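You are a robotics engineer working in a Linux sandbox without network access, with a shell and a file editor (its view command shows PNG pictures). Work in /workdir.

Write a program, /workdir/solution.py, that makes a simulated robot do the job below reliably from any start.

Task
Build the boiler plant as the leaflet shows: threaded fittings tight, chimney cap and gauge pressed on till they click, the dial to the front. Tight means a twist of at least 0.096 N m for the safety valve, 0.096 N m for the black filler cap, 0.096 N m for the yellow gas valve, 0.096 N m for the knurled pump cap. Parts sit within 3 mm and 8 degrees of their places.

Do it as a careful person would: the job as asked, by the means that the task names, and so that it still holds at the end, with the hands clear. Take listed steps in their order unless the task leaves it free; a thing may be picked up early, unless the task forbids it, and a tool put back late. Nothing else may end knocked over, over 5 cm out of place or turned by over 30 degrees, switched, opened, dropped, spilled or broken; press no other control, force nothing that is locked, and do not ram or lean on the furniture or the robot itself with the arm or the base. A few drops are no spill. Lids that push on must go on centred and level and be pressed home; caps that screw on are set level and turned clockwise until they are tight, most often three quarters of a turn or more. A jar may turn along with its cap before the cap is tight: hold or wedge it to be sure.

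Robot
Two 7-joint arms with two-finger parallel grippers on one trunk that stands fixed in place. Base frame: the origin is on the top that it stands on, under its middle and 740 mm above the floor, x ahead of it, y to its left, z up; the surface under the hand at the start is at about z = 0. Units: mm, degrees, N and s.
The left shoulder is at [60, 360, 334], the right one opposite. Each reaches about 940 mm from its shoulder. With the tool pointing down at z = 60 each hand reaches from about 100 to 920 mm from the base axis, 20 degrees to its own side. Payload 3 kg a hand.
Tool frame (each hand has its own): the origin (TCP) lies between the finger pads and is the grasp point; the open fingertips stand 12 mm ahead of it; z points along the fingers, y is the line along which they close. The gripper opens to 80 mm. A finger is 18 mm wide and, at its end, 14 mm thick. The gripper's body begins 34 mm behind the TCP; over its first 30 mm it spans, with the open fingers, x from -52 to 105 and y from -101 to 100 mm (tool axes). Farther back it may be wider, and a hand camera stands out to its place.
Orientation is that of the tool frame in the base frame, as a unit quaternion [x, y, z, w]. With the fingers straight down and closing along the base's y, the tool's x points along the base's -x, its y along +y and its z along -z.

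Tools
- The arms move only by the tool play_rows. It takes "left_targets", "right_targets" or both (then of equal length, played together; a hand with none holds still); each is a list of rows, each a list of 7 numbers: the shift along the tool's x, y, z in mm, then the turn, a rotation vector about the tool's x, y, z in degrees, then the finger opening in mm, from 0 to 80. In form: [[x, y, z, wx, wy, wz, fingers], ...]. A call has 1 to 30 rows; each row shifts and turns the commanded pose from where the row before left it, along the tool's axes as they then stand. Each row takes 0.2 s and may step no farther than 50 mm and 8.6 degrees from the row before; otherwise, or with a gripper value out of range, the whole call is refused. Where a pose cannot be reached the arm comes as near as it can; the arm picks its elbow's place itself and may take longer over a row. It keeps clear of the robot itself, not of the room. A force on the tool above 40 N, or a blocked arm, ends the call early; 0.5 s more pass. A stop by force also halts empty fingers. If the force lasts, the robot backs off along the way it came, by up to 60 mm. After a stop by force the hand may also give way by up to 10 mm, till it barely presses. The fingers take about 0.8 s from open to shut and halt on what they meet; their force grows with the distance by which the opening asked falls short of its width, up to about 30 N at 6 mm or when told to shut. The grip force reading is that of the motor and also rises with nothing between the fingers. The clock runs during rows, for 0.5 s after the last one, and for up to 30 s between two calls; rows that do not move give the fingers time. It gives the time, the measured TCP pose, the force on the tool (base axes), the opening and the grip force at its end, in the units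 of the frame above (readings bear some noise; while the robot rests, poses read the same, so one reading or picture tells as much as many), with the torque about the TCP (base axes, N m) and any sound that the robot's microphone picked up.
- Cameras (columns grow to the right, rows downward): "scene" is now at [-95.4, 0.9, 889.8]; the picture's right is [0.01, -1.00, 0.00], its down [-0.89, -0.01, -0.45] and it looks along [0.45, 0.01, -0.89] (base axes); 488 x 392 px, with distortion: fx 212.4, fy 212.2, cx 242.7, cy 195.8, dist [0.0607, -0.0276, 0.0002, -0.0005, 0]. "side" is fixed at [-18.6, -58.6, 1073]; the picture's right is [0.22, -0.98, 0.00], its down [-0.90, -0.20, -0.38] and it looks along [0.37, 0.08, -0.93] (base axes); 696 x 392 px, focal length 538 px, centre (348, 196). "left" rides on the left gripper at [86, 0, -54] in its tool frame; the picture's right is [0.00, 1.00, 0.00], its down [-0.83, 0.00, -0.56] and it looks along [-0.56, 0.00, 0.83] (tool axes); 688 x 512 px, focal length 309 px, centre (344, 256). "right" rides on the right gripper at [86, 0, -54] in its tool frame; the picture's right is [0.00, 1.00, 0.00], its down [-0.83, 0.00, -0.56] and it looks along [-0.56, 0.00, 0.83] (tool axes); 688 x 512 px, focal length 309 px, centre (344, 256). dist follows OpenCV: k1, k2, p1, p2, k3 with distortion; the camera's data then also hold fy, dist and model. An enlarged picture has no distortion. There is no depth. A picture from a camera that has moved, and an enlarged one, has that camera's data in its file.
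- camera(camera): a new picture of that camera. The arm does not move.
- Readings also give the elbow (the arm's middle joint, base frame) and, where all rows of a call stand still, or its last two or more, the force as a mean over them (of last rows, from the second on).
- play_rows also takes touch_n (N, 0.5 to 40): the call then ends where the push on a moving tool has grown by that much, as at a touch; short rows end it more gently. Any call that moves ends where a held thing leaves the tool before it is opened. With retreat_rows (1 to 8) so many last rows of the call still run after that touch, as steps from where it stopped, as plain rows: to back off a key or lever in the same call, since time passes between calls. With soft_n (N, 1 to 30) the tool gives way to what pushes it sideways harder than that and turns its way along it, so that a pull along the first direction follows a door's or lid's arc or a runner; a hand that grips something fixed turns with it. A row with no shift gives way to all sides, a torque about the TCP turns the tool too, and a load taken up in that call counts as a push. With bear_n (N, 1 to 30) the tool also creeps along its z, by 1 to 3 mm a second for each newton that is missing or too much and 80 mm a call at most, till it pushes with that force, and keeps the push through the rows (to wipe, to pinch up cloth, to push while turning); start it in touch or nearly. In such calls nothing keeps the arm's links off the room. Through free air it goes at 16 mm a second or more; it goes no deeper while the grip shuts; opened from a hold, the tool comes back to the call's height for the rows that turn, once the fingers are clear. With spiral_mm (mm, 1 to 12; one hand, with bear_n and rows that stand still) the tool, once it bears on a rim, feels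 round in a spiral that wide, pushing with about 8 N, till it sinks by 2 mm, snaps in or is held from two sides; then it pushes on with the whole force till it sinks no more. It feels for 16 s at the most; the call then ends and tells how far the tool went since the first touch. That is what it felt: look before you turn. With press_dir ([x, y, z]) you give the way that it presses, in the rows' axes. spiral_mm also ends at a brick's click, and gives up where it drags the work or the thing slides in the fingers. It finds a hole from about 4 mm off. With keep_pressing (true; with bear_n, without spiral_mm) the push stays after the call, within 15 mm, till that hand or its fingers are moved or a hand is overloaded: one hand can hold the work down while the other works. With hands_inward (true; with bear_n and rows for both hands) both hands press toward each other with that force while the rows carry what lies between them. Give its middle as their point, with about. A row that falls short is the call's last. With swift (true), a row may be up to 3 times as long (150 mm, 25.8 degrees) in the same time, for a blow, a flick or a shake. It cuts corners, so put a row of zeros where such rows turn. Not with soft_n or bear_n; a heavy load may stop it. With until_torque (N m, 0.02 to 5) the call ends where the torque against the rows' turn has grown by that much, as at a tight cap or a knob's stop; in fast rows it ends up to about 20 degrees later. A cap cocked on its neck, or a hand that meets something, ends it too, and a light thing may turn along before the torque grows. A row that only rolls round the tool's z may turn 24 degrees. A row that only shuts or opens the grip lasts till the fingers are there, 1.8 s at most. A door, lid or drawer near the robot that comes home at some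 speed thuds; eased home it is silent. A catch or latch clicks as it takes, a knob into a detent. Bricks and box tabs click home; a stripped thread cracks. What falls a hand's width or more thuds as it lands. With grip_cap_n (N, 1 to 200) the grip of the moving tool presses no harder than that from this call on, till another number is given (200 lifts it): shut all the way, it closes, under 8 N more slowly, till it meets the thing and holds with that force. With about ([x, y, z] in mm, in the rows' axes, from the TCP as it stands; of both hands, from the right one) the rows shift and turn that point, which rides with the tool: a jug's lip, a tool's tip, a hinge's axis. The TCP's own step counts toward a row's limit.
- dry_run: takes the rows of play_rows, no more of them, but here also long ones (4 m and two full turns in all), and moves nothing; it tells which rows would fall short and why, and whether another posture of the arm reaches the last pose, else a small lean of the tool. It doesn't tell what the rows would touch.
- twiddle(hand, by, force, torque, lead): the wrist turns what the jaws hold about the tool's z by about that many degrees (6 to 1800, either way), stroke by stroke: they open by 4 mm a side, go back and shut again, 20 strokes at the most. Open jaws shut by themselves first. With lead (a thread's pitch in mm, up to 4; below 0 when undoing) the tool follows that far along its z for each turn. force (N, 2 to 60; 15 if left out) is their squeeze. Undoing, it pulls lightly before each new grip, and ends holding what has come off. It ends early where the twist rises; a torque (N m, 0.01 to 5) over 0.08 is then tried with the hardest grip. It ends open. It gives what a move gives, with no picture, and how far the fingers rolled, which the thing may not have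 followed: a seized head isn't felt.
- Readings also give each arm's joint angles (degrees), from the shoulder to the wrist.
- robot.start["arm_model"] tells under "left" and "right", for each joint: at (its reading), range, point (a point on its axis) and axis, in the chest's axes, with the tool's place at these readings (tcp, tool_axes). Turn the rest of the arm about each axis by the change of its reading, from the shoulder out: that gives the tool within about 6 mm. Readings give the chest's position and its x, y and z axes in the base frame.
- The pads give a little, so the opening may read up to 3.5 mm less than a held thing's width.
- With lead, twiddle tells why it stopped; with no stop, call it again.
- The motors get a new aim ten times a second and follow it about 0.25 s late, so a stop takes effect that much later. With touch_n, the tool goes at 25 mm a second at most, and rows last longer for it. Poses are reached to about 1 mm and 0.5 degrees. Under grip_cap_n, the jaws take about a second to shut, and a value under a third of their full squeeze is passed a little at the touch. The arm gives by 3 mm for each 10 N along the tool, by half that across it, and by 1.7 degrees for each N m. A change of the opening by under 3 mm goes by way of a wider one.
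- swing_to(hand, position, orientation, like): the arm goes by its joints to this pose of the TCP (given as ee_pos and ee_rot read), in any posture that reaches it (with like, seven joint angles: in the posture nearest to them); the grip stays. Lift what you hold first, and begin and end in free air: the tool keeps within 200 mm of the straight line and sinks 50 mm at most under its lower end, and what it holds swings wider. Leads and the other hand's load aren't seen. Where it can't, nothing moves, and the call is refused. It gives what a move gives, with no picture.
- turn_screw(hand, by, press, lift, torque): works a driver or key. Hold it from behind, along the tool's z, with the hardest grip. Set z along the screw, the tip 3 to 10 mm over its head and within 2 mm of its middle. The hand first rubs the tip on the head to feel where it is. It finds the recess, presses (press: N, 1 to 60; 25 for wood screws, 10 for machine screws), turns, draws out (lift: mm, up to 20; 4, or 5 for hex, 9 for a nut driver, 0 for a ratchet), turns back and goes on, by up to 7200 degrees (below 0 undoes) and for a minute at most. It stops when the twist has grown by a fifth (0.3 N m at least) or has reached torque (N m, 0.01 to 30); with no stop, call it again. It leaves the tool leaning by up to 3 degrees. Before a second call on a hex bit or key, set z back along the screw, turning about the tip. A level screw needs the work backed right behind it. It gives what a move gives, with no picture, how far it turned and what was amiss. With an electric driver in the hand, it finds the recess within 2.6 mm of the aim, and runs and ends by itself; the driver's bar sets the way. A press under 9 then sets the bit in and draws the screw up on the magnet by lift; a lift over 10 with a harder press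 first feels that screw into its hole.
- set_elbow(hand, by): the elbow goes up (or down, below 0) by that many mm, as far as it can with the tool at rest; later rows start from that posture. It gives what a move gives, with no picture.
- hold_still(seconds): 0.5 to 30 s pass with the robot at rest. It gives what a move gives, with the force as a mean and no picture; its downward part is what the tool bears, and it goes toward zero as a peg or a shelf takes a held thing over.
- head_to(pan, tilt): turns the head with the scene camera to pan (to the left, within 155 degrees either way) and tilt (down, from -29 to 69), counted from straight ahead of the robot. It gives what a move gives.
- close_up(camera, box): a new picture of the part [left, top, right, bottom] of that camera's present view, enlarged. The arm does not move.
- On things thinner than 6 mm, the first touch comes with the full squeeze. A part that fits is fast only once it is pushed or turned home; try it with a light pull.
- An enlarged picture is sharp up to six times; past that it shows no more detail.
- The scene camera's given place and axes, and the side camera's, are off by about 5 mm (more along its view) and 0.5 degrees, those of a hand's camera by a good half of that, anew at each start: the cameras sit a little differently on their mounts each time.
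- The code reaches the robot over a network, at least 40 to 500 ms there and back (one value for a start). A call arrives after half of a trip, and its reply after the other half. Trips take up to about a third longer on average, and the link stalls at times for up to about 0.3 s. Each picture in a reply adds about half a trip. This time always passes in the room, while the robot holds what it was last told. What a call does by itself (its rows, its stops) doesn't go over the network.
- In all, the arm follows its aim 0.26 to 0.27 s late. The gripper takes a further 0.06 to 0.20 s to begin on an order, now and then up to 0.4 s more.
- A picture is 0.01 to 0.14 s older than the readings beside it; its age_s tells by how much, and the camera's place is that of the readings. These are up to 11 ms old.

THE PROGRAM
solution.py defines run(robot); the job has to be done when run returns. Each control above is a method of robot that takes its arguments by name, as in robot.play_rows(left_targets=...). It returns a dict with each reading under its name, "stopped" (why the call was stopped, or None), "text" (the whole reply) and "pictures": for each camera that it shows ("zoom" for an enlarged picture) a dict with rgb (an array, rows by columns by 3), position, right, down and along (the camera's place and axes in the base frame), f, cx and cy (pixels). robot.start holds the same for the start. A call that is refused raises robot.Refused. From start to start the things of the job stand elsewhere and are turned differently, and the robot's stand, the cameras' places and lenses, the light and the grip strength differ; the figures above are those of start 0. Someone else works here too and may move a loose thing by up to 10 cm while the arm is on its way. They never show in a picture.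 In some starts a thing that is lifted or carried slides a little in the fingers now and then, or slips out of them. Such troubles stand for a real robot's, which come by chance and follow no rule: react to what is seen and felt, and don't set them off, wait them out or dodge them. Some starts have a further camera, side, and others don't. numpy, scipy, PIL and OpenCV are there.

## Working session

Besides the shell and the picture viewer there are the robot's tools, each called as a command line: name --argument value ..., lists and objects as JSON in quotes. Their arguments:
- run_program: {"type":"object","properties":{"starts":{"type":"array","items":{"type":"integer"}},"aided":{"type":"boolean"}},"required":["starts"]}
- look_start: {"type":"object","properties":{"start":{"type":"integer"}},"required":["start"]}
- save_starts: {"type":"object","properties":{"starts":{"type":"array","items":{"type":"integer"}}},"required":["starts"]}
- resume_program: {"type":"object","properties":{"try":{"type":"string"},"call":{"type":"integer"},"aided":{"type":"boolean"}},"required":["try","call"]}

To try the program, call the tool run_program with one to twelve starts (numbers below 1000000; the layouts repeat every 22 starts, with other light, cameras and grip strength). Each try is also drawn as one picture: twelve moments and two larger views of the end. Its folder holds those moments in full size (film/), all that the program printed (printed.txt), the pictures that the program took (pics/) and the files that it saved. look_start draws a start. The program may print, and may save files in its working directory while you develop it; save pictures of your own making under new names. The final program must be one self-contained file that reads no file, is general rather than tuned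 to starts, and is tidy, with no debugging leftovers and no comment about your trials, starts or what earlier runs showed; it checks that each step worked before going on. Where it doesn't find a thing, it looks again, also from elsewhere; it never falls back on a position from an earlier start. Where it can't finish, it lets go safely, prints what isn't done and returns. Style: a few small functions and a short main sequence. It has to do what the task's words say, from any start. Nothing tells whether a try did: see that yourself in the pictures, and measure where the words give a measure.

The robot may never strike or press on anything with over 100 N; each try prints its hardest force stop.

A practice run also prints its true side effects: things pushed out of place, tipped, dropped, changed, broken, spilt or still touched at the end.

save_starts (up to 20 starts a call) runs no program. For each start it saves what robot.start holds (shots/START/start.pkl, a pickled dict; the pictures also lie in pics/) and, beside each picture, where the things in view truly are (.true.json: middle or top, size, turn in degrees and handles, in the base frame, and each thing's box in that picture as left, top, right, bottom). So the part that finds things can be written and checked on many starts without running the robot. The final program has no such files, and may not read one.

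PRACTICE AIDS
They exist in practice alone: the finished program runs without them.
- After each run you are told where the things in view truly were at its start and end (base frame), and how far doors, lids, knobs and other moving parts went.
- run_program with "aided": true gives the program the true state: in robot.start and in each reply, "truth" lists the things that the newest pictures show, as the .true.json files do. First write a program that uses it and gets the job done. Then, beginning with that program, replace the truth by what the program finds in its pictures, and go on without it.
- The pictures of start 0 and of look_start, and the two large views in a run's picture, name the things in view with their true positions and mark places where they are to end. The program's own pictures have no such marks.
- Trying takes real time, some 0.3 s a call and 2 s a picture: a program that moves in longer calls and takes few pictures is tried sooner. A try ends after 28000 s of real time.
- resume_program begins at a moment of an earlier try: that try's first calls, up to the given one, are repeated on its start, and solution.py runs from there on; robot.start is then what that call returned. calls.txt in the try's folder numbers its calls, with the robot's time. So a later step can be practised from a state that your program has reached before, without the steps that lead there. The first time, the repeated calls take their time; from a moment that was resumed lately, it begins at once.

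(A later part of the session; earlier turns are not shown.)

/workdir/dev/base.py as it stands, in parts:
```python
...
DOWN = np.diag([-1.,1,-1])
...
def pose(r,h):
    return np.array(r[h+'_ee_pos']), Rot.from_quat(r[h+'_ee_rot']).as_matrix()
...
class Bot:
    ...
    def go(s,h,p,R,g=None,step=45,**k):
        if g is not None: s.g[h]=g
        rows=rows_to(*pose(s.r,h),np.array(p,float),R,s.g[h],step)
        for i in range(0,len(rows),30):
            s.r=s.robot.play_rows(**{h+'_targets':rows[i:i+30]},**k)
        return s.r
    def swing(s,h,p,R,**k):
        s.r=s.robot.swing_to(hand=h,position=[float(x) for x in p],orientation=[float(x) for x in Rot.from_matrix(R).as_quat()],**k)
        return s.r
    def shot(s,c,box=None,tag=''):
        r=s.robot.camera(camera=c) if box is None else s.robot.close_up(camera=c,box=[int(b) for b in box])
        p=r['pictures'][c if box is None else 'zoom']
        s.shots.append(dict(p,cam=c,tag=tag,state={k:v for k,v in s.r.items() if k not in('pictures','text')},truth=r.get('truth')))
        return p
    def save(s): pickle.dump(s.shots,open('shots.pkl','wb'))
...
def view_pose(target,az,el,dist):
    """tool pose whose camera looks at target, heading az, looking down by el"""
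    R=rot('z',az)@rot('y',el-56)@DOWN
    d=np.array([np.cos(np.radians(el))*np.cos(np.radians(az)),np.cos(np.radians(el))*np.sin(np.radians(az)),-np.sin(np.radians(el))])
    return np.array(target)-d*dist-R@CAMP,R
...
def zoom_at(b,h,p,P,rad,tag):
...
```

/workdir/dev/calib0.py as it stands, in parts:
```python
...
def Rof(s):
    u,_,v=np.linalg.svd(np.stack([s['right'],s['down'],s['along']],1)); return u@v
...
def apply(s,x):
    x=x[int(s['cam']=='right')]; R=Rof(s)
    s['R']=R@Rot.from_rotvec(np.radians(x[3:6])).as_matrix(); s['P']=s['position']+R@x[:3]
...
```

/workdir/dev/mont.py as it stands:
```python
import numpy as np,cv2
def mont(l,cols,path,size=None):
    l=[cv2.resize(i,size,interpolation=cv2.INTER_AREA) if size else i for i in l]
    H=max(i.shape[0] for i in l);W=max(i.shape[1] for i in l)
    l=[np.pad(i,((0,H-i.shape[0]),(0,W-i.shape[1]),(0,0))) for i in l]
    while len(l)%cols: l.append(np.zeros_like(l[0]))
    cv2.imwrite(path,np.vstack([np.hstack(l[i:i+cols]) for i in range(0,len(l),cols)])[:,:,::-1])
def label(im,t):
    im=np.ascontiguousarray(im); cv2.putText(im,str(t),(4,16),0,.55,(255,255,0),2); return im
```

```bash
cd /workdir; cat > dev/ba.py <<'EOF'
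import pickle,numpy as np,cv2,sys,itertools
from scipy.spatial.transform import Rotation as Rot
from scipy.optimize import least_squares
from calib0 import Rof
np.set_printoptions(suppress=True,linewidth=150)
S=pickle.load(open(sys.argv[1],'rb')); F=[s for s in S if s['tag']=='full']
# rectify every picture on the leaflet plane and track corners
sift=cv2.SIFT_create(3000,contrastThreshold=0.02)
K=[sift.detectAndCompute(cv2.cvtColor(s['rgb'],7),None) for s in F]
def ray(s,uv): return np.c_[(uv-[344,256])/s['f'],np.ones(len(uv))]@s['R'].T
mm=[a for a,b in cv2.BFMatcher().knnMatch(K[0][1],K[3][1],k=2) if a.distance<.7*b.distance]
a=ray(F[0],np.array([K[0][0][m.queryIdx].pt for m in mm])+.25); b=ray(F[3],np.array([K[3][0][m.trainIdx].pt for m in mm])+.25)
w=F[3]['P']-F[0]['P']; n=np.cross(a,b); X=F[0]['P']+a*((np.cross(w,b)*n).sum(1)/(n*n).sum(1))[:,None]
X=X[(X[:,2]>20)&(X[:,2]<200)&(abs(X[:,1])<170)&(X[:,0]>500)]
for th in (50,10,3,2):
    c=X.mean(0); V=np.linalg.svd(X-c)[2]; X=X[abs((X-c)@V[2])<th]
print(len(X),c,V[2])
e1=np.array([0,-1.,0]); e1-=V[2]*(e1@V[2]); e1/=np.linalg.norm(e1); e2=np.cross(V[2],e1); e2*=-np.sign(e2[2]); sc=.6
O=c-e1*200-e2*150
def H(s): return np.array([[s['f'],0,343.5],[0,s['f'],255.5],[0,0,1]])@s['R'].T@np.c_[e1*sc,e2*sc,O-s['P']]
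W=[];Mk=[]
for s in F:
    g=cv2.cvtColor(s['rgb'],7).astype('f4'); m=np.ones(g.shape,'f4'); m[465:]=0; m[322:,:245]=0; m[322:,445:]=0
    g=cv2.warpPerspective(g,H(s),(666,500),flags=cv2.INTER_CUBIC|cv2.WARP_INVERSE_MAP); g=cv2.GaussianBlur(g,(0,0),2)
    W.append(g); Mk.append(cv2.erode(cv2.warpPerspective(m,H(s),(666,500),flags=cv2.WARP_INVERSE_MAP),np.ones((50,50)))>.99)
cv2.imwrite('/workdir/tmp/w.png',np.hstack(W[:3]))
ref=3
m=np.zeros((500,666),np.uint8); m[60:400,100:570]=1
pts=cv2.goodFeaturesToTrack(W[ref],150,.01,18,mask=m*Mk[ref],blockSize=15)[:,0].astype(int)
obs=[]
for i,s in enumerate(F):
    for k,(u,v) in enumerate(pts):
        if not Mk[i][v,u]: continue
        r=cv2.matchTemplate(W[i][v-24:v+25,u-24:u+25],W[ref][v-16:v+17,u-16:u+17],cv2.TM_CCOEFF_NORMED); y,x=np.unravel_index(r.argmax(),r.shape)
        if r.max()<.93 or not(0<x<16 and 0<y<16): continue
        q=r[y-1:y+2,x-1:x+2]; g=np.array([q[1,2]-q[1,0],q[2,1]-q[0,1]])/2; hx=(q[2,2]+q[0,0]-q[0,2]-q[2,0])/4
        d=-np.linalg.solve([[q[1,2]+q[1,0]-2*q[1,1],hx],[hx,q[2,1]+q[0,1]-2*q[1,1]]],g)
        p=H(s)@[u+x-8+d[0],v+y-8+d[1],1]; obs.append((i,k,*(p[:2]/p[2]+.5)))
obs=np.array(obs); I=obs[:,0].astype(int); J=obs[:,1].astype(int); print(np.bincount(I))
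hand=np.array([s['cam']=='right' for s in F]).astype(int)
R0=np.array([Rof(s) for s in F]); P0=np.array([s['position'] for s in F]); f0=np.array([s['f'] for s in F])
N=len(F); X0=O+pts[:,:1]*e1*sc+pts[:,1:]*e2*sc
def res(z,wp,wi):
    x=z[:20].reshape(2,10)[hand]; e=z[20:20+6*N].reshape(N,6); pl=z[20+6*N:23+6*N]; dd=z[23+6*N:].reshape(-1,2)
    X=X0+dd[:,:1]*e1+dd[:,1:]*e2+(pl[0]+pl[1]*(pts[:,:1]-333)/300+pl[2]*(pts[:,1:]-250)/300)*V[2]
    y=x[:,:6]+e
    R=R0@Rot.from_rotvec(np.radians(y[:,3:6])).as_matrix(); P=P0+np.einsum('nij,nj->ni',R0,y[:,:3])
    d=np.einsum('nji,nj->ni',R[I],X[J]-P[I]); d=d[:,:2]/d[:,2:]
    d=d*(1+x[I,9:10]*.01*(d*d).sum(1)[:,None])
    return np.r_[(d*(f0[I]+x[I,6])[:,None]+[344,256]+x[I,7:9]-obs[:,2:]).ravel(),(e*[1,1,1,5,5,5]).ravel()*wp,z[:20].reshape(2,10)[:,6:].ravel()*wi,z*1e-3]
for wp,wi in ((1e3,1e3),(1e3,.01),(.1,1e3),(.1,.1)):
    o=least_squares(res,np.zeros(23+6*N+2*len(pts)),args=(wp,wi),loss='linear',method='lm'); r=o.fun[:2*len(I)]
    print('wp',wp,'wi',wi,'rms',r.std().round(3),'med',np.median(abs(r)).round(3)); print(o.x[:20].reshape(2,10).round(2))
    if wp<1 and wi>1: print(o.x[20:20+6*N].reshape(N,6).round(2))
EOF
cd dev; time python3 ba.py ../tmp/c0.pkl; python3 ba.py ../tmp/c22.pkl
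```

```text
33 [614.68493735   9.42026103 145.71329802] [-0.86749643 -0.00298696  0.49743445]
[ 92 117 122 144 132 113  88 116 115 124 122 117]
wp 1000.0 wi 1000.0 rms 0.3 med 0.188
[[-0.12  3.65 -5.95  0.23 -0.    0.26 -0.    0.    0.   -0.  ]
 [-0.57 -0.13 -2.39 -0.26  0.26 -0.09  0.    0.   -0.    0.  ]]
wp 1000.0 wi 0.01 rms 0.261 med 0.162
[[ 0.09  3.51 -3.32  0.18  0.37  0.21 -2.66  2.33  0.12 -0.62]
 [-0.33 -0.01 -4.91 -0.    0.78 -0.14  2.99  3.2  -1.32  0.13]]
wp 0.1 wi 1000.0 rms 0.118 med 0.044
[[-0.03  2.78 -5.6   0.07 -0.05  0.07 -0.    0.    0.    0.  ]
 [-0.82  1.26 -1.59  0.02  0.31 -0.22  0.    0.   -0.   -0.  ]]
[[ 0.29 -0.15 -0.11 -0.01 -0.03  0.03]
 [-0.45 -0.2   0.16 -0.    0.   -0.01]
 [-0.01  0.53  0.09 -0.03  0.   -0.02]
 [ 0.1  -0.15  0.27 -0.01 -0.01 -0.01]
 [-0.01 -0.27 -0.05 -0.    0.05 -0.01]
 [ 0.08  0.22 -0.37  0.07 -0.02  0.02]
 [ 0.28 -0.04  0.1  -0.03 -0.02 -0.01]
 [ 0.07  0.01 -0.15  0.01  0.    0.  ]
 [-0.07 -0.78 -0.22 -0.03  0.01  0.01]
 [ 0.01  0.39 -0.05  0.03  0.03 -0.  ]
 [-0.09  0.29  0.18  0.03 -0.02 -0.  ]
 [-0.2   0.13  0.14 -0.01 -0.    0.  ]]
wp 0.1 wi 0.1 rms 0.118 med 0.044
[[-0.03  2.81 -5.5   0.03 -0.02  0.05 -0.11  0.2   0.25  0.02]
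 [-0.82  1.26 -1.88  0.04  0.34 -0.24  0.31  0.17 -0.12 -0.06]]
32 [616.16358337  -8.11711641 148.78251407] [ 0.8630865  -0.00460883 -0.50503511]
[ 71  96  96 120 109  90  69  95  94 108 105 100]
wp 1000.0 wi 1000.0 rms 0.407 med 0.242
[[ 0.96  2.99 -0.91  0.13 -0.01  0.64 -0.    0.    0.   -0.  ]
 [-0.48  5.12 -0.78 -0.35  0.19  0.7   0.    0.   -0.    0.  ]]
wp 1000.0 wi 0.01 rms 0.38 med 0.217
[[ 1.09  2.94  0.76 -0.14  0.44  0.58 -2.12  2.68  1.49  0.28]
 [-0.32  5.3  -4.68 -0.58  0.53  0.66  3.98  2.05  1.56  1.93]]
wp 0.1 wi 1000.0 rms 0.175 med 0.05
[[-0.68  1.79 -0.34 -0.06  0.25  0.19  0.    0.    0.   -0.  ]
 [ 0.75  6.38  0.01 -0.08 -0.03  0.38 -0.    0.   -0.   -0.  ]]
[[ 0.14 -0.43 -0.07  0.   -0.    0.01]
 [-0.21 -0.02  0.14 -0.02 -0.02  0.01]
 [ 0.52  0.84  0.11 -0.04  0.01 -0.  ]
 [ 0.   -0.22 -0.08  0.01  0.01 -0.01]
 [-0.04 -0.2  -0.14  0.01  0.03  0.01]
 [-0.4   0.03  0.03  0.03 -0.02 -0.02]
 [ 0.62  0.08  0.08  0.05 -0.09 -0.01]
 [-0.4  -0.01  0.14 -0.    0.01 -0.01]
 [-0.68 -0.14 -0.14 -0.01  0.    0.01]
 [ 0.08  0.06 -0.27 -0.02  0.07  0.03]
 [ 0.43  0.07 -0.13  0.03  0.03 -0.  ]
 [-0.05 -0.05  0.31 -0.04 -0.02 -0.02]]
wp 0.1 wi 0.1 rms 0.175 med 0.05
[[-0.74  1.83 -0.3  -0.05  0.28  0.17 -0.53  0.01  0.01 -0.09]
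 [ 0.76  6.32 -0.04 -0.   -0.03  0.35 -0.5   0.12 -0.46 -0.15]][ WARN:0@2.925] global loadsave.cpp:1063 imwrite_ Unsupported depth image for selected encoder is fallbacked to CV_8U.

real	0m14.822s
user	0m15.063s
sys	0m0.477s
[ WARN:0@2.570] global loadsave.cpp:1063 imwrite_ Unsupported depth image for selected encoder is fallbacked to CV_8U.
```

```bash
cd /workdir; cat dev/base.py - > solution.py <<'EOF'
def run(robot):
    b=Bot(robot); log=open('log.txt','w')
    def L(*a): print(*a,file=log,flush=True)
    b.go('right',[500,-450,330],DOWN)
    b.go('left',[420,20,130],DOWN)
    def rows(l,**k):
        b.r=robot.play_rows(left_targets=[list(x)+[0]*(6-len(x))+[80] for x in l],**k); return b.r['left_ee_pos']
    ref=[]
    def meas(tag):
        p=b.shot('left',[150,20,322,148]); g=cv2.cvtColor(p['rgb'],7).astype('f4')
        R=np.stack([p['right'],p['down'],p['along']],1)
        H=np.array([[p['f'],0,p['cx']-.5],[0,p['f'],p['cy']-.5],[0,0,1]])@R.T@np.c_[[.1,0,0],[0,.1,0],np.array([338,-80,8])-p['position']]
        w=cv2.GaussianBlur(cv2.warpPerspective(g,H,(400,500),flags=cv2.INTER_CUBIC|cv2.WARP_INVERSE_MAP),(0,0),2)
        if not ref: ref.append(w); cv2.imwrite('w.png',w.astype('u1'))
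        M=cv2.findTransformECC(ref[0],w,np.eye(2,3,dtype='f4'),cv2.MOTION_TRANSLATION)[1]
        L(tag,b.r['left_ee_pos'],p['position'],'err',(M[:,2]*.1).round(2),b.r['left_joint angles'])
    meas('0')
    for d in (0.3,-0.3):
        for i in range(5): rows([[d,0,0]]); meas(d)
    for v in ([0,10,0],[0,-10,0],[0,10,0],[0,-10,0],[10,0,0],[-10,0,0],[10,0,0],[-10,0,0],[0,0,10],[0,0,-10]):
        v=np.array(v,float); rows([v.tolist()]+[(-v/2).tolist()]*2); meas(v)
    for v in ([0,10,0],[0,-10,0],[10,0,0],[-10,0,0],[0,0,10],[0,0,-10]):
        v=np.array(v,float); rows([v.tolist()]+[(-v/10).tolist()]*10+[[0,0,0]]*5); meas(('slow',v))
        b.r=robot.hold_still(seconds=2); meas('hold')
EOF
```

```text
(no output)
```

run_program --starts '[0]'

```text
start 0: the program ran to its end; ended at 89 s after 67 calls; force stops 0; side effects: none; picture: runs/010_start0/film.png
truly, at the start (base frame, mm): boiler bedplate middle [380.0, 0.0, 7.0], turned -90.0 degrees; ceramic burner middle [328.0, 331.0, 34.0], turned -78.0 degrees; boiler saddle middle [209.0, 385.0, 33.0], turned -59.0 degrees; boiler saddle middle [161.0, 154.0, 23.0], turned 131.0 degrees; copper boiler middle [479.0, 322.0, 47.0], turned -78.0 degrees; steam dome middle [154.0, -150.0, 15.0], turned 99.0 degrees; black chimney middle [270.0, 191.0, 40.0], turned -78.0 degrees; red gas tank middle [355.0, 454.0, 31.0], turned -19.0 degrees; blue water tank middle [167.0, 248.0, 24.0], turned -126.0 degrees; hand pump middle [405.0, 352.0, 34.0], turned -78.0 degrees; wing valve middle [177.0, -283.0, 10.0], turned -138.0 degrees; pump ram middle [387.0, -352.0, 34.0], turned -9.0 degrees; yellow gas pipe middle [351.0, 123.0, 15.0], turned 99.0 degrees; white feed pipe middle [501.0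, -32.0, 21.0], turned -104.0 degrees; blue water pipe middle [486.0, -315.0, 20.0], turned 166.0 degrees; safety valve middle [379.0, -473.0, 22.0], turned -77.0 degrees
truly, at the end (base frame, mm): boiler bedplate middle [380.0, 0.0, 7.0], turned -90.0 degrees; ceramic burner middle [328.0, 331.0, 34.0], turned -78.0 degrees; boiler saddle middle [209.0, 385.0, 33.0], turned -59.0 degrees; boiler saddle middle [161.0, 154.0, 23.0], turned 131.0 degrees; copper boiler middle [479.0, 322.0, 47.0], turned -78.0 degrees; steam dome middle [154.0, -150.0, 15.0], turned 99.0 degrees; black chimney middle [270.0, 191.0, 40.0], turned -78.0 degrees; red gas tank middle [355.0, 454.0, 31.0], turned -19.0 degrees; blue water tank middle [167.0, 248.0, 24.0], turned -126.0 degrees; hand pump middle [405.0, 352.0, 34.0], turned -78.0 degrees; wing valve middle [177.0, -283.0, 10.0], turned -138.0 degrees; pump ram middle [387.0, -352.0, 34.0], turned -9.0 degrees; yellow gas pipe middle [351.0, 123.0, 15.0], turned 99.0 degrees; white feed pipe middle [501.0, -32.0, 21.0], turned -104.0 degrees; blue water pipe middle [486.0, -315.0, 20.0], turned 166.0 degrees; safety valve middle [379.0, -473.0, 22.0], turned -77.0 degrees
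```

```bash
cd /workdir; cat runs/010_start0/log.txt | sed 's/array//; s/  */ /g'
```

```text
0 [420.4, 19.3, 131.8] [335.3 19.1 186.1] err [0. 0.] [27.4, 11.6, 15.4, 138.3, -6.1, 30.6, 47.8]
0.3 [420.8, 19.5, 132.0] [335.4 19.2 186.2] err [-0.04 0.04] [27.3, 11.6, 15.4, 138.3, -6.0, 30.7, 47.6]
0.3 [419.7, 19.6, 130.9] [334.1 19.1 185. ] err [-0.42 0.05] [27.4, 11.7, 15.4, 138.4, -6.1, 30.5, 47.8]
0.3 [419.8, 19.6, 131.0] [334.1 19.1 185. ] err [-0.43 0.06] [27.4, 11.6, 15.4, 138.4, -6.1, 30.5, 47.8]
0.3 [418.8, 19.7, 131.1] [333.3 19.2 185.2] err [-0.23 0.08] [27.4, 11.6, 15.5, 138.6, -6.1, 30.4, 47.8]
0.3 [418.9, 19.8, 131.0] [333.4 19.2 185.2] err [-0.12 0.05] [27.4, 11.6, 15.5, 138.6, -6.1, 30.4, 47.8]
-0.3 [418.9, 19.8, 131.0] [333.3 19.2 185.2] err [-0.23 0.06] [27.4, 11.6, 15.5, 138.6, -6.1, 30.4, 47.8]
-0.3 [418.9, 19.8, 131.0] [333.3 19.2 185.2] err [-0.23 0.07] [27.4, 11.6, 15.5, 138.6, -6.1, 30.4, 47.8]
-0.3 [419.9, 19.8, 130.9] [334.4 19.1 185.1] err [-0.1 -0. ] [27.4, 11.7, 15.4, 138.4, -6.1, 30.5, 47.8]
-0.3 [419.9, 19.7, 130.9] [334.3 19.1 185.1] err [-0.17 0.02] [27.4, 11.7, 15.4, 138.4, -6.1, 30.5, 47.8]
-0.3 [419.9, 19.7, 130.9] [334.4 19.1 185.1] err [-0.09 0.01] [27.4, 11.7, 15.4, 138.4, -6.1, 30.5, 47.8]
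[ 0. 10. 0.] [420.2, 19.1, 130.4] [334.8 18.9 184.6] err [-0.11 -0.04] [27.4, 11.8, 15.4, 138.3, -6.2, 30.4, 47.8]
[ 0. -10. 0.] [420.4, 19.3, 130.8] [334.9 19. 185. ] err [-0.13 -0.06] [27.4, 11.7, 15.4, 138.4, -6.1, 30.4, 47.7]
[ 0. 10. 0.] [420.6, 19.0, 130.7] [335.2 18.7 184.8] err [-0.07 -0.05] [27.4, 11.8, 15.4, 138.2, -6.2, 30.5, 47.8]
[ 0. -10. 0.] [420.4, 19.4, 130.3] [335. 19.1 184.5] err [-0.08 0.01] [27.4, 11.8, 15.4, 138.4, -6.1, 30.4, 47.7]
[10. 0. 0.] [420.0, 19.6, 130.2] [334.4 19.2 184.4] err [-0.07 -0.08] [27.4, 11.8, 15.4, 138.4, -6.1, 30.4, 47.8]
[-10. 0. 0.] [419.5, 19.2, 129.9] [334.1 18.8 184.2] err [-0.16 -0.15] [27.5, 11.8, 15.4, 138.5, -6.2, 30.3, 47.9]
[10. 0. 0.] [419.8, 20.4, 129.5] [334.4 19.9 183.6] err [-0.09 0.24] [27.4, 11.8, 15.3, 138.5, -6.1, 30.2, 47.7]
[-10. 0. 0.] [420.4, 20.3, 130.4] [334.6 19.9 184.2] err [-0.51 0.13] [27.4, 11.7, 15.3, 138.5, -6.1, 30.3, 47.7]
[ 0. 0. 10.] [420.0, 20.0, 129.5] [334.5 19.5 183.6] err [-0.16 0.26] [27.4, 11.9, 15.3, 138.5, -6.2, 30.2, 47.8]
[ 0. 0. -10.] [420.8, 19.9, 130.3] [334.9 19.5 184.1] err [-0.15 0.22] [27.4, 11.8, 15.3, 138.4, -6.1, 30.4, 47.7]
('slow', ([ 0., 10., 0.])) [420.5, 20.0, 130.6] [334.9 19.7 184.6] err [-0.2 0.12] [27.3, 11.7, 15.4, 138.4, -6.1, 30.4, 47.7]
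hold [420.5, 20.1, 130.5] [334.9 19.7 184.6] err [-0.2 0.13] [27.3, 11.7, 15.4, 138.4, -6.1, 30.4, 47.7]
('slow', ([ 0., -10., 0.])) [420.1, 20.1, 130.9] [334.6 19.7 185. ] err [-0.28 0.12] [27.4, 11.7, 15.4, 138.4, -6.1, 30.4, 47.7]
hold [420.2, 20.1, 131.0] [334.6 19.7 185. ] err [-0.28 0.13] [27.4, 11.7, 15.4, 138.4, -6.1, 30.4, 47.7]
('slow', ([10., 0., 0.])) [419.9, 19.7, 130.5] [334.4 19.3 184.5] err [-0.21 0.19] [27.4, 11.7, 15.4, 138.4, -6.1, 30.4, 47.8]
hold [419.9, 19.7, 130.5] [334.4 19.2 184.6] err [-0.2 -0.01] [27.4, 11.7, 15.4, 138.4, -6.1, 30.4, 47.8]
('slow', ([-10., 0., 0.])) [420.5, 19.8, 131.1] [335. 19.4 185. ] err [-0.23 0.2 ] [27.4, 11.7, 15.4, 138.4, -6.1, 30.5, 47.7]
hold [420.5, 19.8, 131.1] [335. 19.4 185.1] err [-0.2 0.16] [27.4, 11.7, 15.4, 138.4, -6.1, 30.5, 47.7]
('slow', ([ 0., 0., 10.])) [420.5, 19.4, 130.4] [335.1 19.1 184.4] err [-0.17 0.3 ] [27.4, 11.8, 15.3, 138.3, -6.2, 30.4, 47.8]
hold [420.5, 19.4, 130.4] [335.1 19. 184.4] err [-0.18 0.2 ] [27.4, 11.8, 15.3, 138.3, -6.2, 30.4, 47.8]
('slow', ([ 0., 0., -10.])) [420.2, 20.1, 130.4] [334.7 19.5 184.3] err [-0.29 0.1 ] [27.4, 11.7, 15.4, 138.4, -6.1, 30.4, 47.7]
hold [420.2, 20.0, 130.4] [334.7 19.5 184.3] err [-0.29 0.11] [27.4, 11.7, 15.4, 138.4, -6.1, 30.4, 47.7]
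```

```bash
cd /workdir
mkdir -p src; cat > src/00_head.py <<'EOF'
"""Builds the boiler plant of the leaflet with two arms and their hand cameras."""
import itertools
from functools import cached_property

import cv2
import numpy as np
from scipy.optimize import least_squares
from scipy.spatial import cKDTree
from scipy.spatial.transform import Rotation

cv2.setNumThreads(1)


# ---------------------------------------------------------------- poses (4 x 4 matrices, mm, degrees)

UP = np.array([0.0, 0.0, 1.0])


def unit(v):
    return v / (np.linalg.norm(v, axis=-1, keepdims=True) + 1e-12)


def frame(at=(0, 0, 0), rot=np.eye(3)):
    """The pose, or stack of poses, with this origin and rotation."""
    at, rot = np.asarray(at, float), np.asarray(rot, float)
    T = np.zeros(np.broadcast_shapes(at.shape[:-1], rot.shape[:-2]) + (4, 4))
    T[..., :3, :3], T[..., :3, 3], T[..., 3, 3] = rot, at, 1
    return T


def shift(x=0.0, y=0.0, z=0.0):
    return frame((x, y, z))


def spin(vector):
    """The pose, or stack of poses, turned by a rotation vector."""
    return frame(rot=Rotation.from_rotvec(vector, degrees=True).as_matrix())


def turn(axis, angle):
    return spin(np.multiply.outer(np.asarray(angle, float), np.eye(3)["xyz".index(axis)]))


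def inv(T):
    back = np.swapaxes(T[..., :3, :3], -1, -2)
    return frame(-(back @ T[..., :3, 3:])[..., 0], back)


def carry(T, points):
    """Points given in the frame (or stack of frames) T, in the frame that T is given in."""
    return np.asarray(points, float) @ np.swapaxes(T[..., :3, :3], -1, -2) + T[..., None, :3, 3]


def rotvec(T):
    return Rotation.from_matrix(T[..., :3, :3]).as_rotvec(degrees=True)


def angle(u, v):
    return np.degrees(np.arccos(np.clip((unit(u) * unit(v)).sum(-1), -1, 1)))


def nudge(T, step, about):
    """T shifted by step[:3] and turned by the rotation vector step[3:] about a point."""
    step = np.asarray(step, float)
    return frame(about + step[..., :3]) @ spin(step[..., 3:]) @ frame(-np.asarray(about)) @ T

EOF
cat > src/10_shapes.py <<'EOF'

# ---------------------------------------------------------------- shapes

MATERIALS = "green wood brass copper lagging black steel red blue yellow white".split()
GREEN, WOOD, BRASS, COPPER, LAGGING, BLACK, STEEL, RED, BLUE, YELLOW, WHITE = range(len(MATERIALS))


def lathe(material, profile, pose=np.eye(4), sides=24):
    """A turned body; the profile lists radius, height, radius, height ... from the bottom up, outside first."""
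    r, z = np.reshape(profile, (-1, 2, 1)).astype(float).transpose(1, 0, 2)
    a = np.arange(sides) * 2 * np.pi / sides
    r = r * (1 / np.cos(np.pi / sides) if sides <= 6 else 1 + 3.3 / sides ** 2)
    return material, carry(pose, np.stack([r * np.cos(a), r * np.sin(a), z + 0 * a], -1))


def rod(material, radius, low, high, pose=np.eye(4), sides=24):
    return lathe(material, [0, low, radius, low, radius, high, 0, high], pose, sides)


def fence(material, half_x, half_y, profile, pose=np.eye(4)):
    """A profile of outward offsets and heights, swept round a rectangle."""
    out, z = np.reshape(profile, (-1, 2, 1)).astype(float).transpose(1, 0, 2)
    sx, sy = np.array([[1, -1, -1, 1], [1, 1, -1, -1]])
    return material, carry(pose, np.stack([sx * (half_x + out), sy * (half_y + out), z + 0 * sx], -1))


def block(material, half_x, half_y, low, high, pose=np.eye(4)):
    inward = -min(half_x, half_y)
    return fence(material, half_x, half_y, [inward, low, 0, low, 0, high, inward, high], pose)


def sweep(material, radius, poses):
    """A round tube through poses whose z runs along it."""
    return material, np.concatenate([lathe(material, [radius, 0], T, 12)[1] for T in poses])


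def hidden(points, eye, quads):
    """Which points lie behind one of the quads, seen from eye."""
    q, p = (quads - eye).astype("f4"), (points - eye).astype("f4")
    normal = unit(np.cross(q[:, 2] - q[:, 0], q[:, 3] - q[:, 1]))
    level = (normal * q[:, 0]).sum(1)
    q, normal, level = q[level < 0], normal[level < 0], level[level < 0]
    covered = (p - 0.8 * unit(p)) @ normal.T < level - 0.05
    for k in range(4):
        covered &= p @ np.cross(q[:, k], q[:, k - 1] - q[:, k]).T >= 0
    return covered.any(1)


class Shape:
    """A rigid body made of quad grids: its faces, points along its edges and points on its skin."""

    def __init__(self, *pieces):
        self.pieces = pieces
        quads, materials, edges = [], [], []
        for material, v in pieces:
            w = np.roll(v, -1, 1)
            q = np.stack([v[:-1], w[:-1], w[1:], v[1:]], 2)
            n = unit(np.cross(q[:, :, 2] - q[:, :, 0], q[:, :, 3] - q[:, :, 1]))
            quads.append(q.reshape(-1, 4, 3))
            materials.append(np.full(len(quads[-1]), material))
            for edge in ([v[1:-1], w[1:-1], n[:-1], n[1:]], [v[:-1], v[1:], np.roll(n, 1, 1), n]):
                edges.append(np.column_stack([np.stack(edge, 2).reshape(-1, 12),
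                                              np.full(edge[0].size // 3, material)]))
        self.quads, self.materials, self.edges = map(np.concatenate, (quads, materials, edges))
        self.low, self.high = self.quads.min((0, 1)), self.quads.max((0, 1))
        self.middle = (self.low + self.high) / 2
        self.radius = np.linalg.norm(self.quads - self.middle, axis=2).max()

    @cached_property
    def edge_cuts(self):
        """Which edge each edge point lies on, and how far along it."""
        a, b, n1, n2 = self.edges[:, :12].reshape(-1, 4, 3).transpose(1, 0, 2)
        length = np.linalg.norm(b - a, axis=1)
        count = np.ceil(length / (1 + self.radius / 30)).astype(int) * (length > 0.1) * (angle(n1, n2) > 1)
        index = np.repeat(np.arange(len(a)), count)
        return index, (np.arange(len(index)) - (np.cumsum(count) - count)[index] + 0.5) / count[index]

    def outline(self, eye):
        """Points on the creases and contours that face eye, the directions across them, and which are contours."""
        index, along = self.edge_cuts
        a, b, n1, n2 = self.edges[index, :12].reshape(-1, 4, 3).transpose(1, 0, 2)
        points = a + (b - a) * along[:, None]
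        ray = unit(points - eye)
        front1, front2 = (n1 * ray).sum(1) < 0, (n2 * ray).sum(1) < 0
        crease, contour = angle(n1, n2) > 33, front1 != front2
        across = np.where(crease[:, None], np.cross(b - a, ray), np.cross(np.cross(ray, n1 + n2), ray))
        across = unit(across) * np.where((across * (n1 + n2)).sum(1) < 0, -1, 1)[:, None]
        keep = np.flatnonzero(contour | crease & front1)
        return keep, points[keep], across[keep], contour[keep]

EOF
cat > dev/kit0.py <<'EOF'
import numpy as np,pickle,cv2,sys
sys.path.insert(0,'/workdir/dev')
from mont import *
np.set_printoptions(suppress=True,linewidth=170,precision=2)
exec(open('/workdir/src/00_head.py').read()); exec(open('/workdir/src/10_shapes.py').read())
from calib0 import Rof,apply
X0=np.array([[-.03,2.78,-5.6,.07,-.05,.07],[-.82,1.26,-1.59,.02,.31,-.22]])
def load(path,x=X0):
    S=pickle.load(open(path,'rb'))
    for s in S:
        if s['cam'] in('left','right'): apply(s,x)
    return S
def pix(s,P):
    d=(P-s['P'])@s['R']; return d[...,:2]/d[...,2:]*s['f']+[s['cx']-.5,s['cy']-.5]
def rect(s,T,xr,yr,px=400,grid=5,gain=1.4):
    """picture rectified on plane z=0 of T"""
    sc=max(xr[1]-xr[0],yr[1]-yr[0])/px
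    u,v=np.meshgrid(np.arange(xr[0],xr[1],sc),np.arange(yr[1],yr[0],-sc))
    q=pix(s,carry(T,np.stack([u,v,0*u],-1))).astype('f4')
    im=cv2.convertScaleAbs(cv2.remap(s['rgb'],q[...,0],q[...,1],cv2.INTER_CUBIC),alpha=gain)
    o=im.copy()
    for x in range(int(np.ceil(xr[0]/grid))*grid,int(xr[1])+1,grid):
        c=round((x-xr[0])/sc); cv2.line(o,(c,0),(c,2000),(0,255,255),1)
    for y in range(int(np.ceil(yr[0]/grid))*grid,int(yr[1])+1,grid):
        c=round((yr[1]-y)/sc); cv2.line(o,(0,c),(2000,c),(0,255,255),1)
    im=cv2.addWeighted(im,.72,o,.28,0)
    for x in range(int(np.ceil(xr[0]/grid/2))*grid*2,int(xr[1])+1,grid*2): cv2.putText(im,str(x),(round((x-xr[0])/sc)-8,im.shape[0]-3),0,.38,(255,255,0),1)
    for y in range(int(np.ceil(yr[0]/grid/2))*grid*2,int(yr[1])+1,grid*2): cv2.putText(im,str(y),(0,round((yr[1]-y)/sc)+4),0,.38,(255,255,0),1)
    return im
def facing(s,p):
    d=unit((np.array(p)-s['P'])*[1,1,0]); return frame(p,np.c_[np.cross(d,UP),UP,-d])
EOF
cat dev/base.py - > solution.py <<'EOF'
P=dict(plate=([380,0,7],170),burner=([328,331,34],80),saddle=([161,154,23],42),boiler=([479,322,47],120),dome=([154,-150,15],24),chimney=([270,191,40],36),
 gas=([355,454,31],48),water=([167,248,24],36),pump=([405,352,34],60),wing=([177,-283,10],15),ram=([387,-352,34],28),ypipe=([351,123,15],42),wpipe=([501,-32,21],46),
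 bpipe=([486,-315,20],38),safety=([379,-473,22],27),gauge=([305,-225,40],36),filler=([272,-330,20],20),pcap=([345,-388,22],20),ccap=([277,-410,17],24),gasv=([372,-22,22],24),
 bl=([479,385,50],60),bm=([479,322,50],60),br=([500,245,45],60),bu=([440,345,25],25),pl=([380,75,8],85),pr=([380,-75,8],85),pa=([430,0,8],85),pb=([335,0,8],85))
V=[('right',[305,-225,40],160,25,190,'gauge'),('right',[305,-225,40],150,70,170,'gauge filler'),('right',[165,-210,10],150,35,200,'dome wing'),('right',[177,-283,10],-150,45,200,'wing dome'),
 ('right',[370,-420,25],-90,25,190,'ram safety pcap'),('right',[300,-370,20],-150,35,190,'filler ccap pcap'),('right',[379,-473,22],-130,35,170,'safety'),('right',[486,-315,20],-20,80,170,'bpipe'),('right',[486,-315,20],-60,45,170,'bpipe'),
 ('right',[400,-300,10],0,85,380,'-'),('right',[640,-100,100],70,25,330,'-'),('right',[372,-22,22],60,22,170,'gasv pl'),('right',[501,-32,21],15,30,170,'wpipe'),('right',[501,-32,21],15,85,170,'wpipe'),
 ('right',[380,0,8],0,88,230,'pl pr pa pb'),('right',[380,0,8],45,40,280,'pl pr pa pb'),
 ('right',[161,154,23],135,25,180,'saddle water'),('right',[167,248,24],100,60,200,'water saddle'),('right',[270,191,40],90,25,200,'chimney'),('right',[500,245,45],75,35,200,'br'),('right',[600,-400,200],0,56,200,''),
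 ('left',[479,322,50],12,45,260,'bl bm br bu pump'),('left',[470,322,50],12,88,220,'bl bm br bu'),('left',[400,322,10],12,88,400,'-'),('left',[479,400,50],-78,35,220,'bl'),('left',[355,454,31],-19,50,200,'gas'),('left',[355,454,31],-109,28,200,'gas burner pump'),
 ('left',[355,454,31],-19,88,200,'gas'),('left',[351,123,15],-100,40,170,'ypipe'),('left',[200,0,100],-150,35,380,'-')]
def run(robot):
    b=Bot(robot); log=open('log.txt','w')
    b.go('left',[500,560,400],DOWN)
    for i,(h,t,az,el,d,names) in enumerate(V):
        p,R=view_pose(t,az,el,d)
        try:
            q,Q=pose(b.r,h)
            if q[2]<280: b.go(h,[q[0],q[1],280],Q)
            b.swing(h,[p[0],p[1],max(p[2],280)],R); b.go(h,p,R); b.r=robot.hold_still(seconds=1)
        except robot.Refused as e:
            print(i,'refused',e,file=log); continue
        if b.r['stopped'] or abs(pose(b.r,h)[0]-p).max()>5: print(i,b.r['stopped'],np.round(pose(b.r,h)[0]-p,1),b.r[h+'_joint angles'],file=log,flush=True)
        if not names: continue
        im=b.shot(h,tag='full')
        for n in names.split():
            if n in P: zoom_at(b,h,im,*P[n],n)
    b.save()
EOF
```

```text
(no output)
```

run_program --starts '[0]'

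```text
start 0: the program ran to its end; ended at 269 s after 191 calls; force stops 0; side effects: none; picture: runs/011_start0/film.png
truly, at the start (base frame, mm): boiler bedplate middle [380.0, 0.0, 7.0], turned -90.0 degrees; ceramic burner middle [328.0, 331.0, 34.0], turned -78.0 degrees; boiler saddle middle [209.0, 385.0, 33.0], turned -59.0 degrees; boiler saddle middle [161.0, 154.0, 23.0], turned 131.0 degrees; copper boiler middle [479.0, 322.0, 47.0], turned -78.0 degrees; steam dome middle [154.0, -150.0, 15.0], turned 99.0 degrees; black chimney middle [270.0, 191.0, 40.0], turned -78.0 degrees; red gas tank middle [355.0, 454.0, 31.0], turned -19.0 degrees; blue water tank middle [167.0, 248.0, 24.0], turned -126.0 degrees; hand pump middle [405.0, 352.0, 34.0], turned -78.0 degrees; wing valve middle [177.0, -283.0, 10.0], turned -138.0 degrees; pump ram middle [387.0, -352.0, 34.0], turned -9.0 degrees; yellow gas pipe middle [351.0, 123.0, 15.0], turned 99.0 degrees; white feed pipe middle [501.0, -32.0, 21.0], turned -104.0 degrees; blue water pipe middle [486.0, -315.0, 20.0], turned 166.0 degrees; safety valve middle [379.0, -473.0, 22.0], turned -77.0 degrees
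truly, at the end (base frame, mm): boiler bedplate middle [380.0, 0.0, 7.0], turned -90.0 degrees; ceramic burner middle [328.0, 331.0, 34.0], turned -78.0 degrees; boiler saddle middle [209.0, 385.0, 33.0], turned -59.0 degrees; boiler saddle middle [161.0, 154.0, 23.0], turned 131.0 degrees; copper boiler middle [479.0, 322.0, 47.0], turned -78.0 degrees; steam dome middle [154.0, -150.0, 15.0], turned 99.0 degrees; black chimney middle [270.0, 191.0, 40.0], turned -78.0 degrees; red gas tank middle [355.0, 454.0, 31.0], turned -19.0 degrees; blue water tank middle [167.0, 248.0, 24.0], turned -126.0 degrees; hand pump middle [405.0, 352.0, 34.0], turned -78.0 degrees; wing valve middle [177.0, -283.0, 10.0], turned -138.0 degrees; pump ram middle [387.0, -352.0, 34.0], turned -9.0 degrees; yellow gas pipe middle [351.0, 123.0, 15.0], turned 99.0 degrees; white feed pipe middle [501.0, -32.0, 21.0], turned -104.0 degrees; blue water pipe middle [486.0, -315.0, 20.0], turned 166.0 degrees; safety valve middle [379.0, -473.0, 22.0], turned -77.0 degrees
```

```bash
cd /workdir; cat runs/011_start0/log.txt; cat >> dev/kit0.py <<'EOF'
S=load('/workdir/runs/008_start0/shots.pkl')+load('/workdir/runs/011_start0/shots.pkl')
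EOF
python3 -c "
exec(open('dev/kit0.py').read())
import collections
d=collections.defaultdict(list)
for i,s in enumerate(S):
    if i>=77: d[s['tag']].append(i)
print(dict(d))
"
```

```text
1 None [ 0.9  0.9 58.3] [-16.3, -98.5, 83.4, 173.7, 79.3, 86.1, -160.3]
2 None [-0.4 -0.2 87.7] [-36.1, -93.1, 67.0, 173.8, 67.1, 116.6, -180.5]
3 None [ -0.3  -0.4 110.3] [87.3, -98.8, -62.0, 173.8, -53.7, 108.4, -125.8]
17 refused it found no way there; nothing moved
{'full': [77, 79, 82, 85, 88, 92, 96, 98, 100, 102, 103, 104, 107, 109, 111, 116, 121, 124, 126, 128, 134, 139, 140, 142, 144, 148, 150, 152], 'gauge': [78, 80], 'filler': [81, 93], 'dome': [83, 87], 'wing': [84, 86], 'ram': [89], 'safety': [90, 97], 'pcap': [91, 95], 'ccap': [94], 'bpipe': [99, 101], 'gasv': [105], 'pl': [106, 112, 117], 'wpipe': [108, 110], 'pr': [113, 118], 'pa': [114, 119], 'pb': [115, 120], 'saddle': [122], 'water': [123], 'chimney': [125], 'br': [127, 131, 137], 'bl': [129, 135, 141], 'bm': [130, 136], 'bu': [132, 138], 'pump': [133, 147], 'gas': [143, 145, 149], 'burner': [146], 'ypipe': [151]}
```

```bash
cd /workdir; python3 -c "
exec(open('dev/kit0.py').read())
L=[]
def side(i,p,w,h,lo=-5): L.append(label(rect(S[i],facing(S[i],p),(-w,w),(lo,h),380),'   %d el%d'%(i,90-angle(S[i]['P']-p,UP))))
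side(105,[372,-22,8],20,35); side(89,[387,-352,10],28,52); side(97,[379,-473,0],27,49); side(78,[305,-225,10],35,65);side(57,[305,-225,10],35,65)
side(93,[272,-330,10],17,29); side(91,[345,-388,10],18,31); side(94,[277,-410,10],20,30,-10); side(83,[154,-150,0],24,38,-10); side(84,[177,-283,0],15,25)
side(125,[270,191,10],38,68,-8); side(123,[167,248,0],34,58,-10); side(122,[161,154,0],36,57,-15)
L.append(rect(S[108],shift(501,-32,0)@turn('z',-104)@turn('x',90),(-42,42),(-5,50),380))
L.append(rect(S[145],shift(355,454,0)@turn('z',-19+180)@turn('x',90),(-40,40),(-10,70),380))
mont(L,5,'tmp/a.png')
"
```

```text
(no output)
```

View /workdir/tmp/a.png

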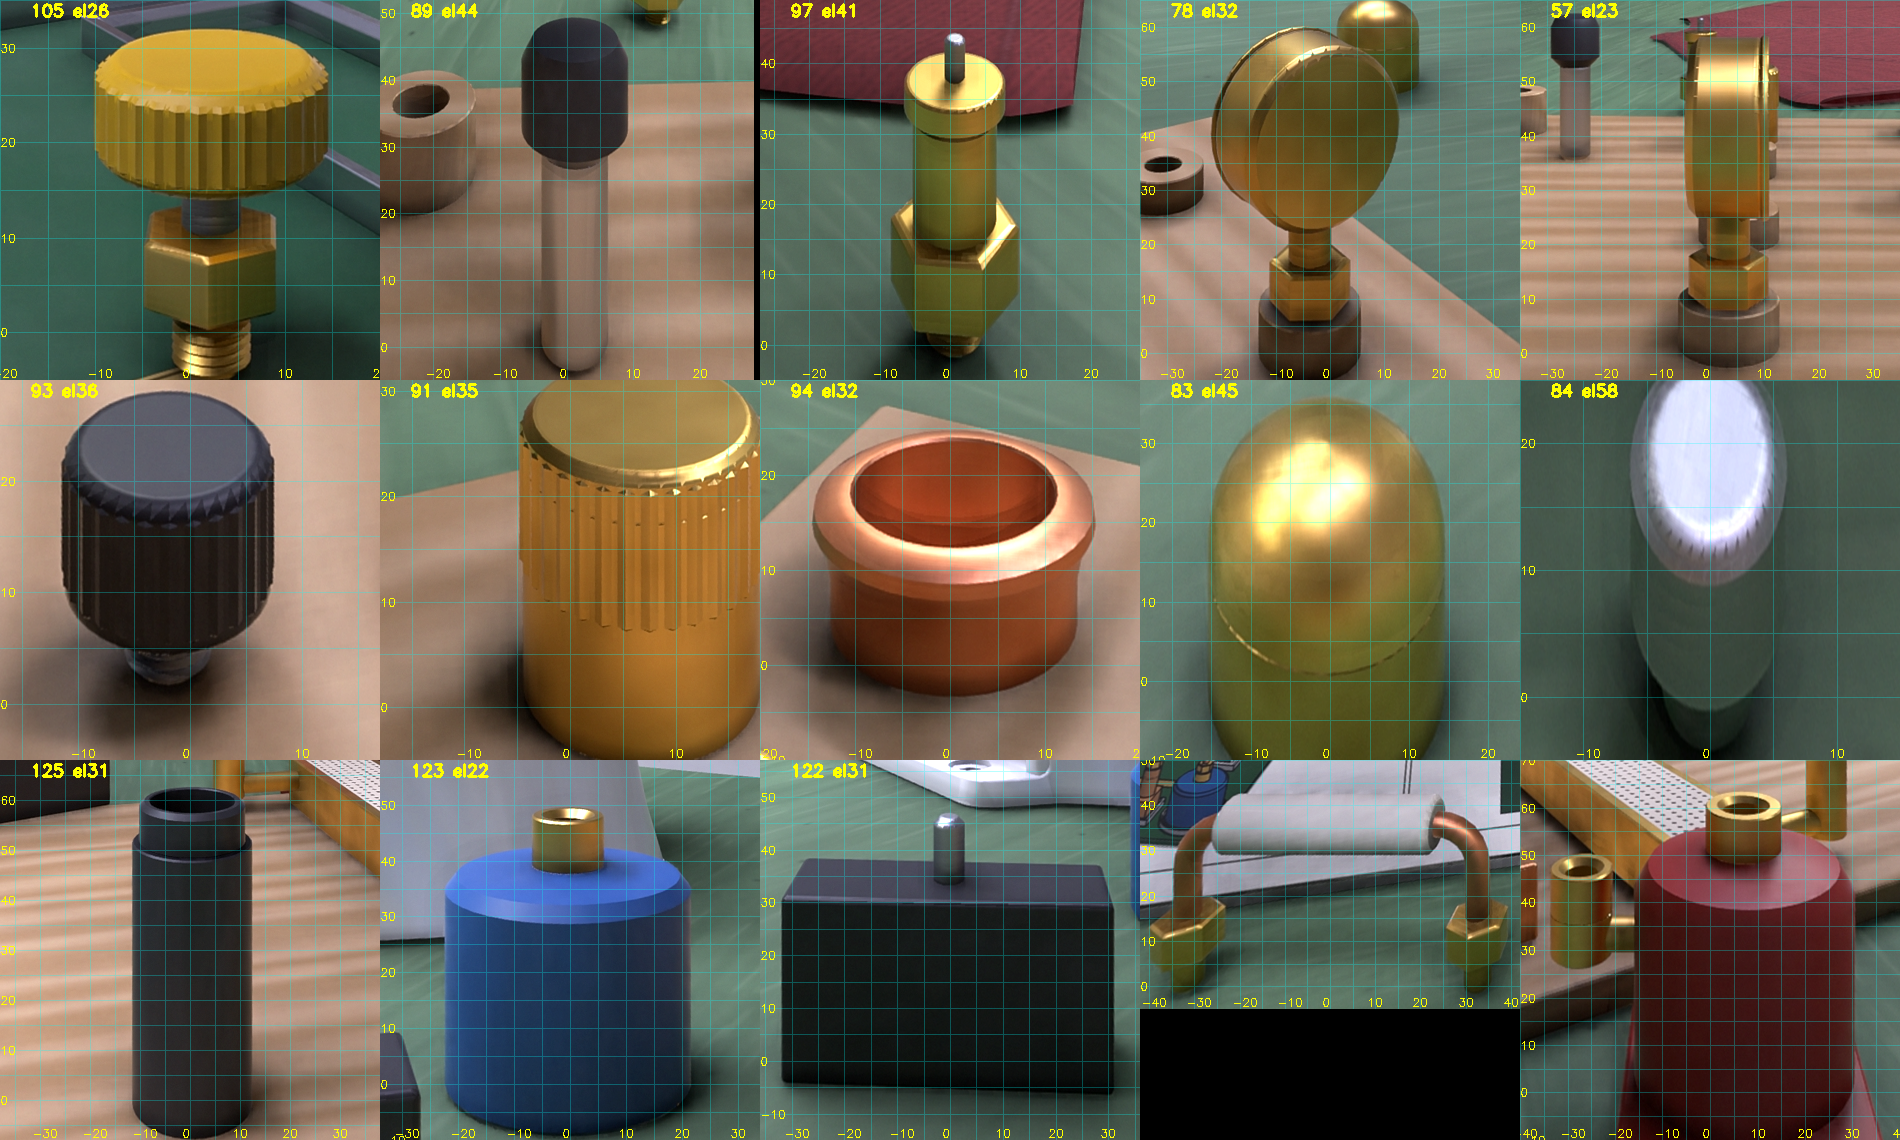

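```bash
cd /workdir; python3 -c "
exec(open('dev/kit0.py').read())
PL=shift(380,0,0)@turn('z',-90); B=shift(479,322,10)@turn('z',-78)
a=rect(S[111],PL@shift(z=14),(-145,145),(-95,95),1000,5,1.2)
b=rect(S[14],B@shift(z=68),(-120,120),(-55,45),1000,5,1.2)
c=rect(S[128],B@shift(y=11)@turn('x',90),(-120,120),(-5,85),1000,5,1.2)
d=rect(S[18],shift(405,352,58)@turn('z',-78),(-60,60),(-20,20),500,5,1.2)
e=rect(S[48],shift(405,352,10)@turn('z',-78)@turn('x',90),(-60,60),(-5,55),500,5,1.4)
f=rect(S[19],shift(328,331,30)@turn('z',-78),(-75,75),(-45,45),500,5,1.2)
g=rect(S[146],shift(328,331,10)@turn('z',-78)@shift(x=-55)@turn('z',-90)@turn('x',90),(-45,45),(-5,55),500,5,1.2)
mont([d,e,f,g],2,'tmp/w.png'); w=cv2.imread('tmp/w.png')[:,:,::-1]
mont([np.vstack([a,c]),np.vstack([b,w])],2,'tmp/a.png')
a=rect(S[102],shift(z=10),(200,600),(-500,-100),640,10,1.1)
b=rect(S[139],shift(z=10),(180,600),(120,500),640,10,1.1)
mont([a,b,S[103]['rgb'][::-1,::-1]],3,'tmp/b.png')
"
```

```text
Traceback (most recent call last):
  File "<string>", line 12, in <module>
    mont([np.vstack([a,c]),np.vstack([b,w])],2,'tmp/a.png')
          ~~~~~~~~~^^^^^^^
ValueError: all the input array dimensions except for the concatenation axis must match exactly, but along dimension 1, the array at index 0 has size 1001 and the array at index 1 has size 1000
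```

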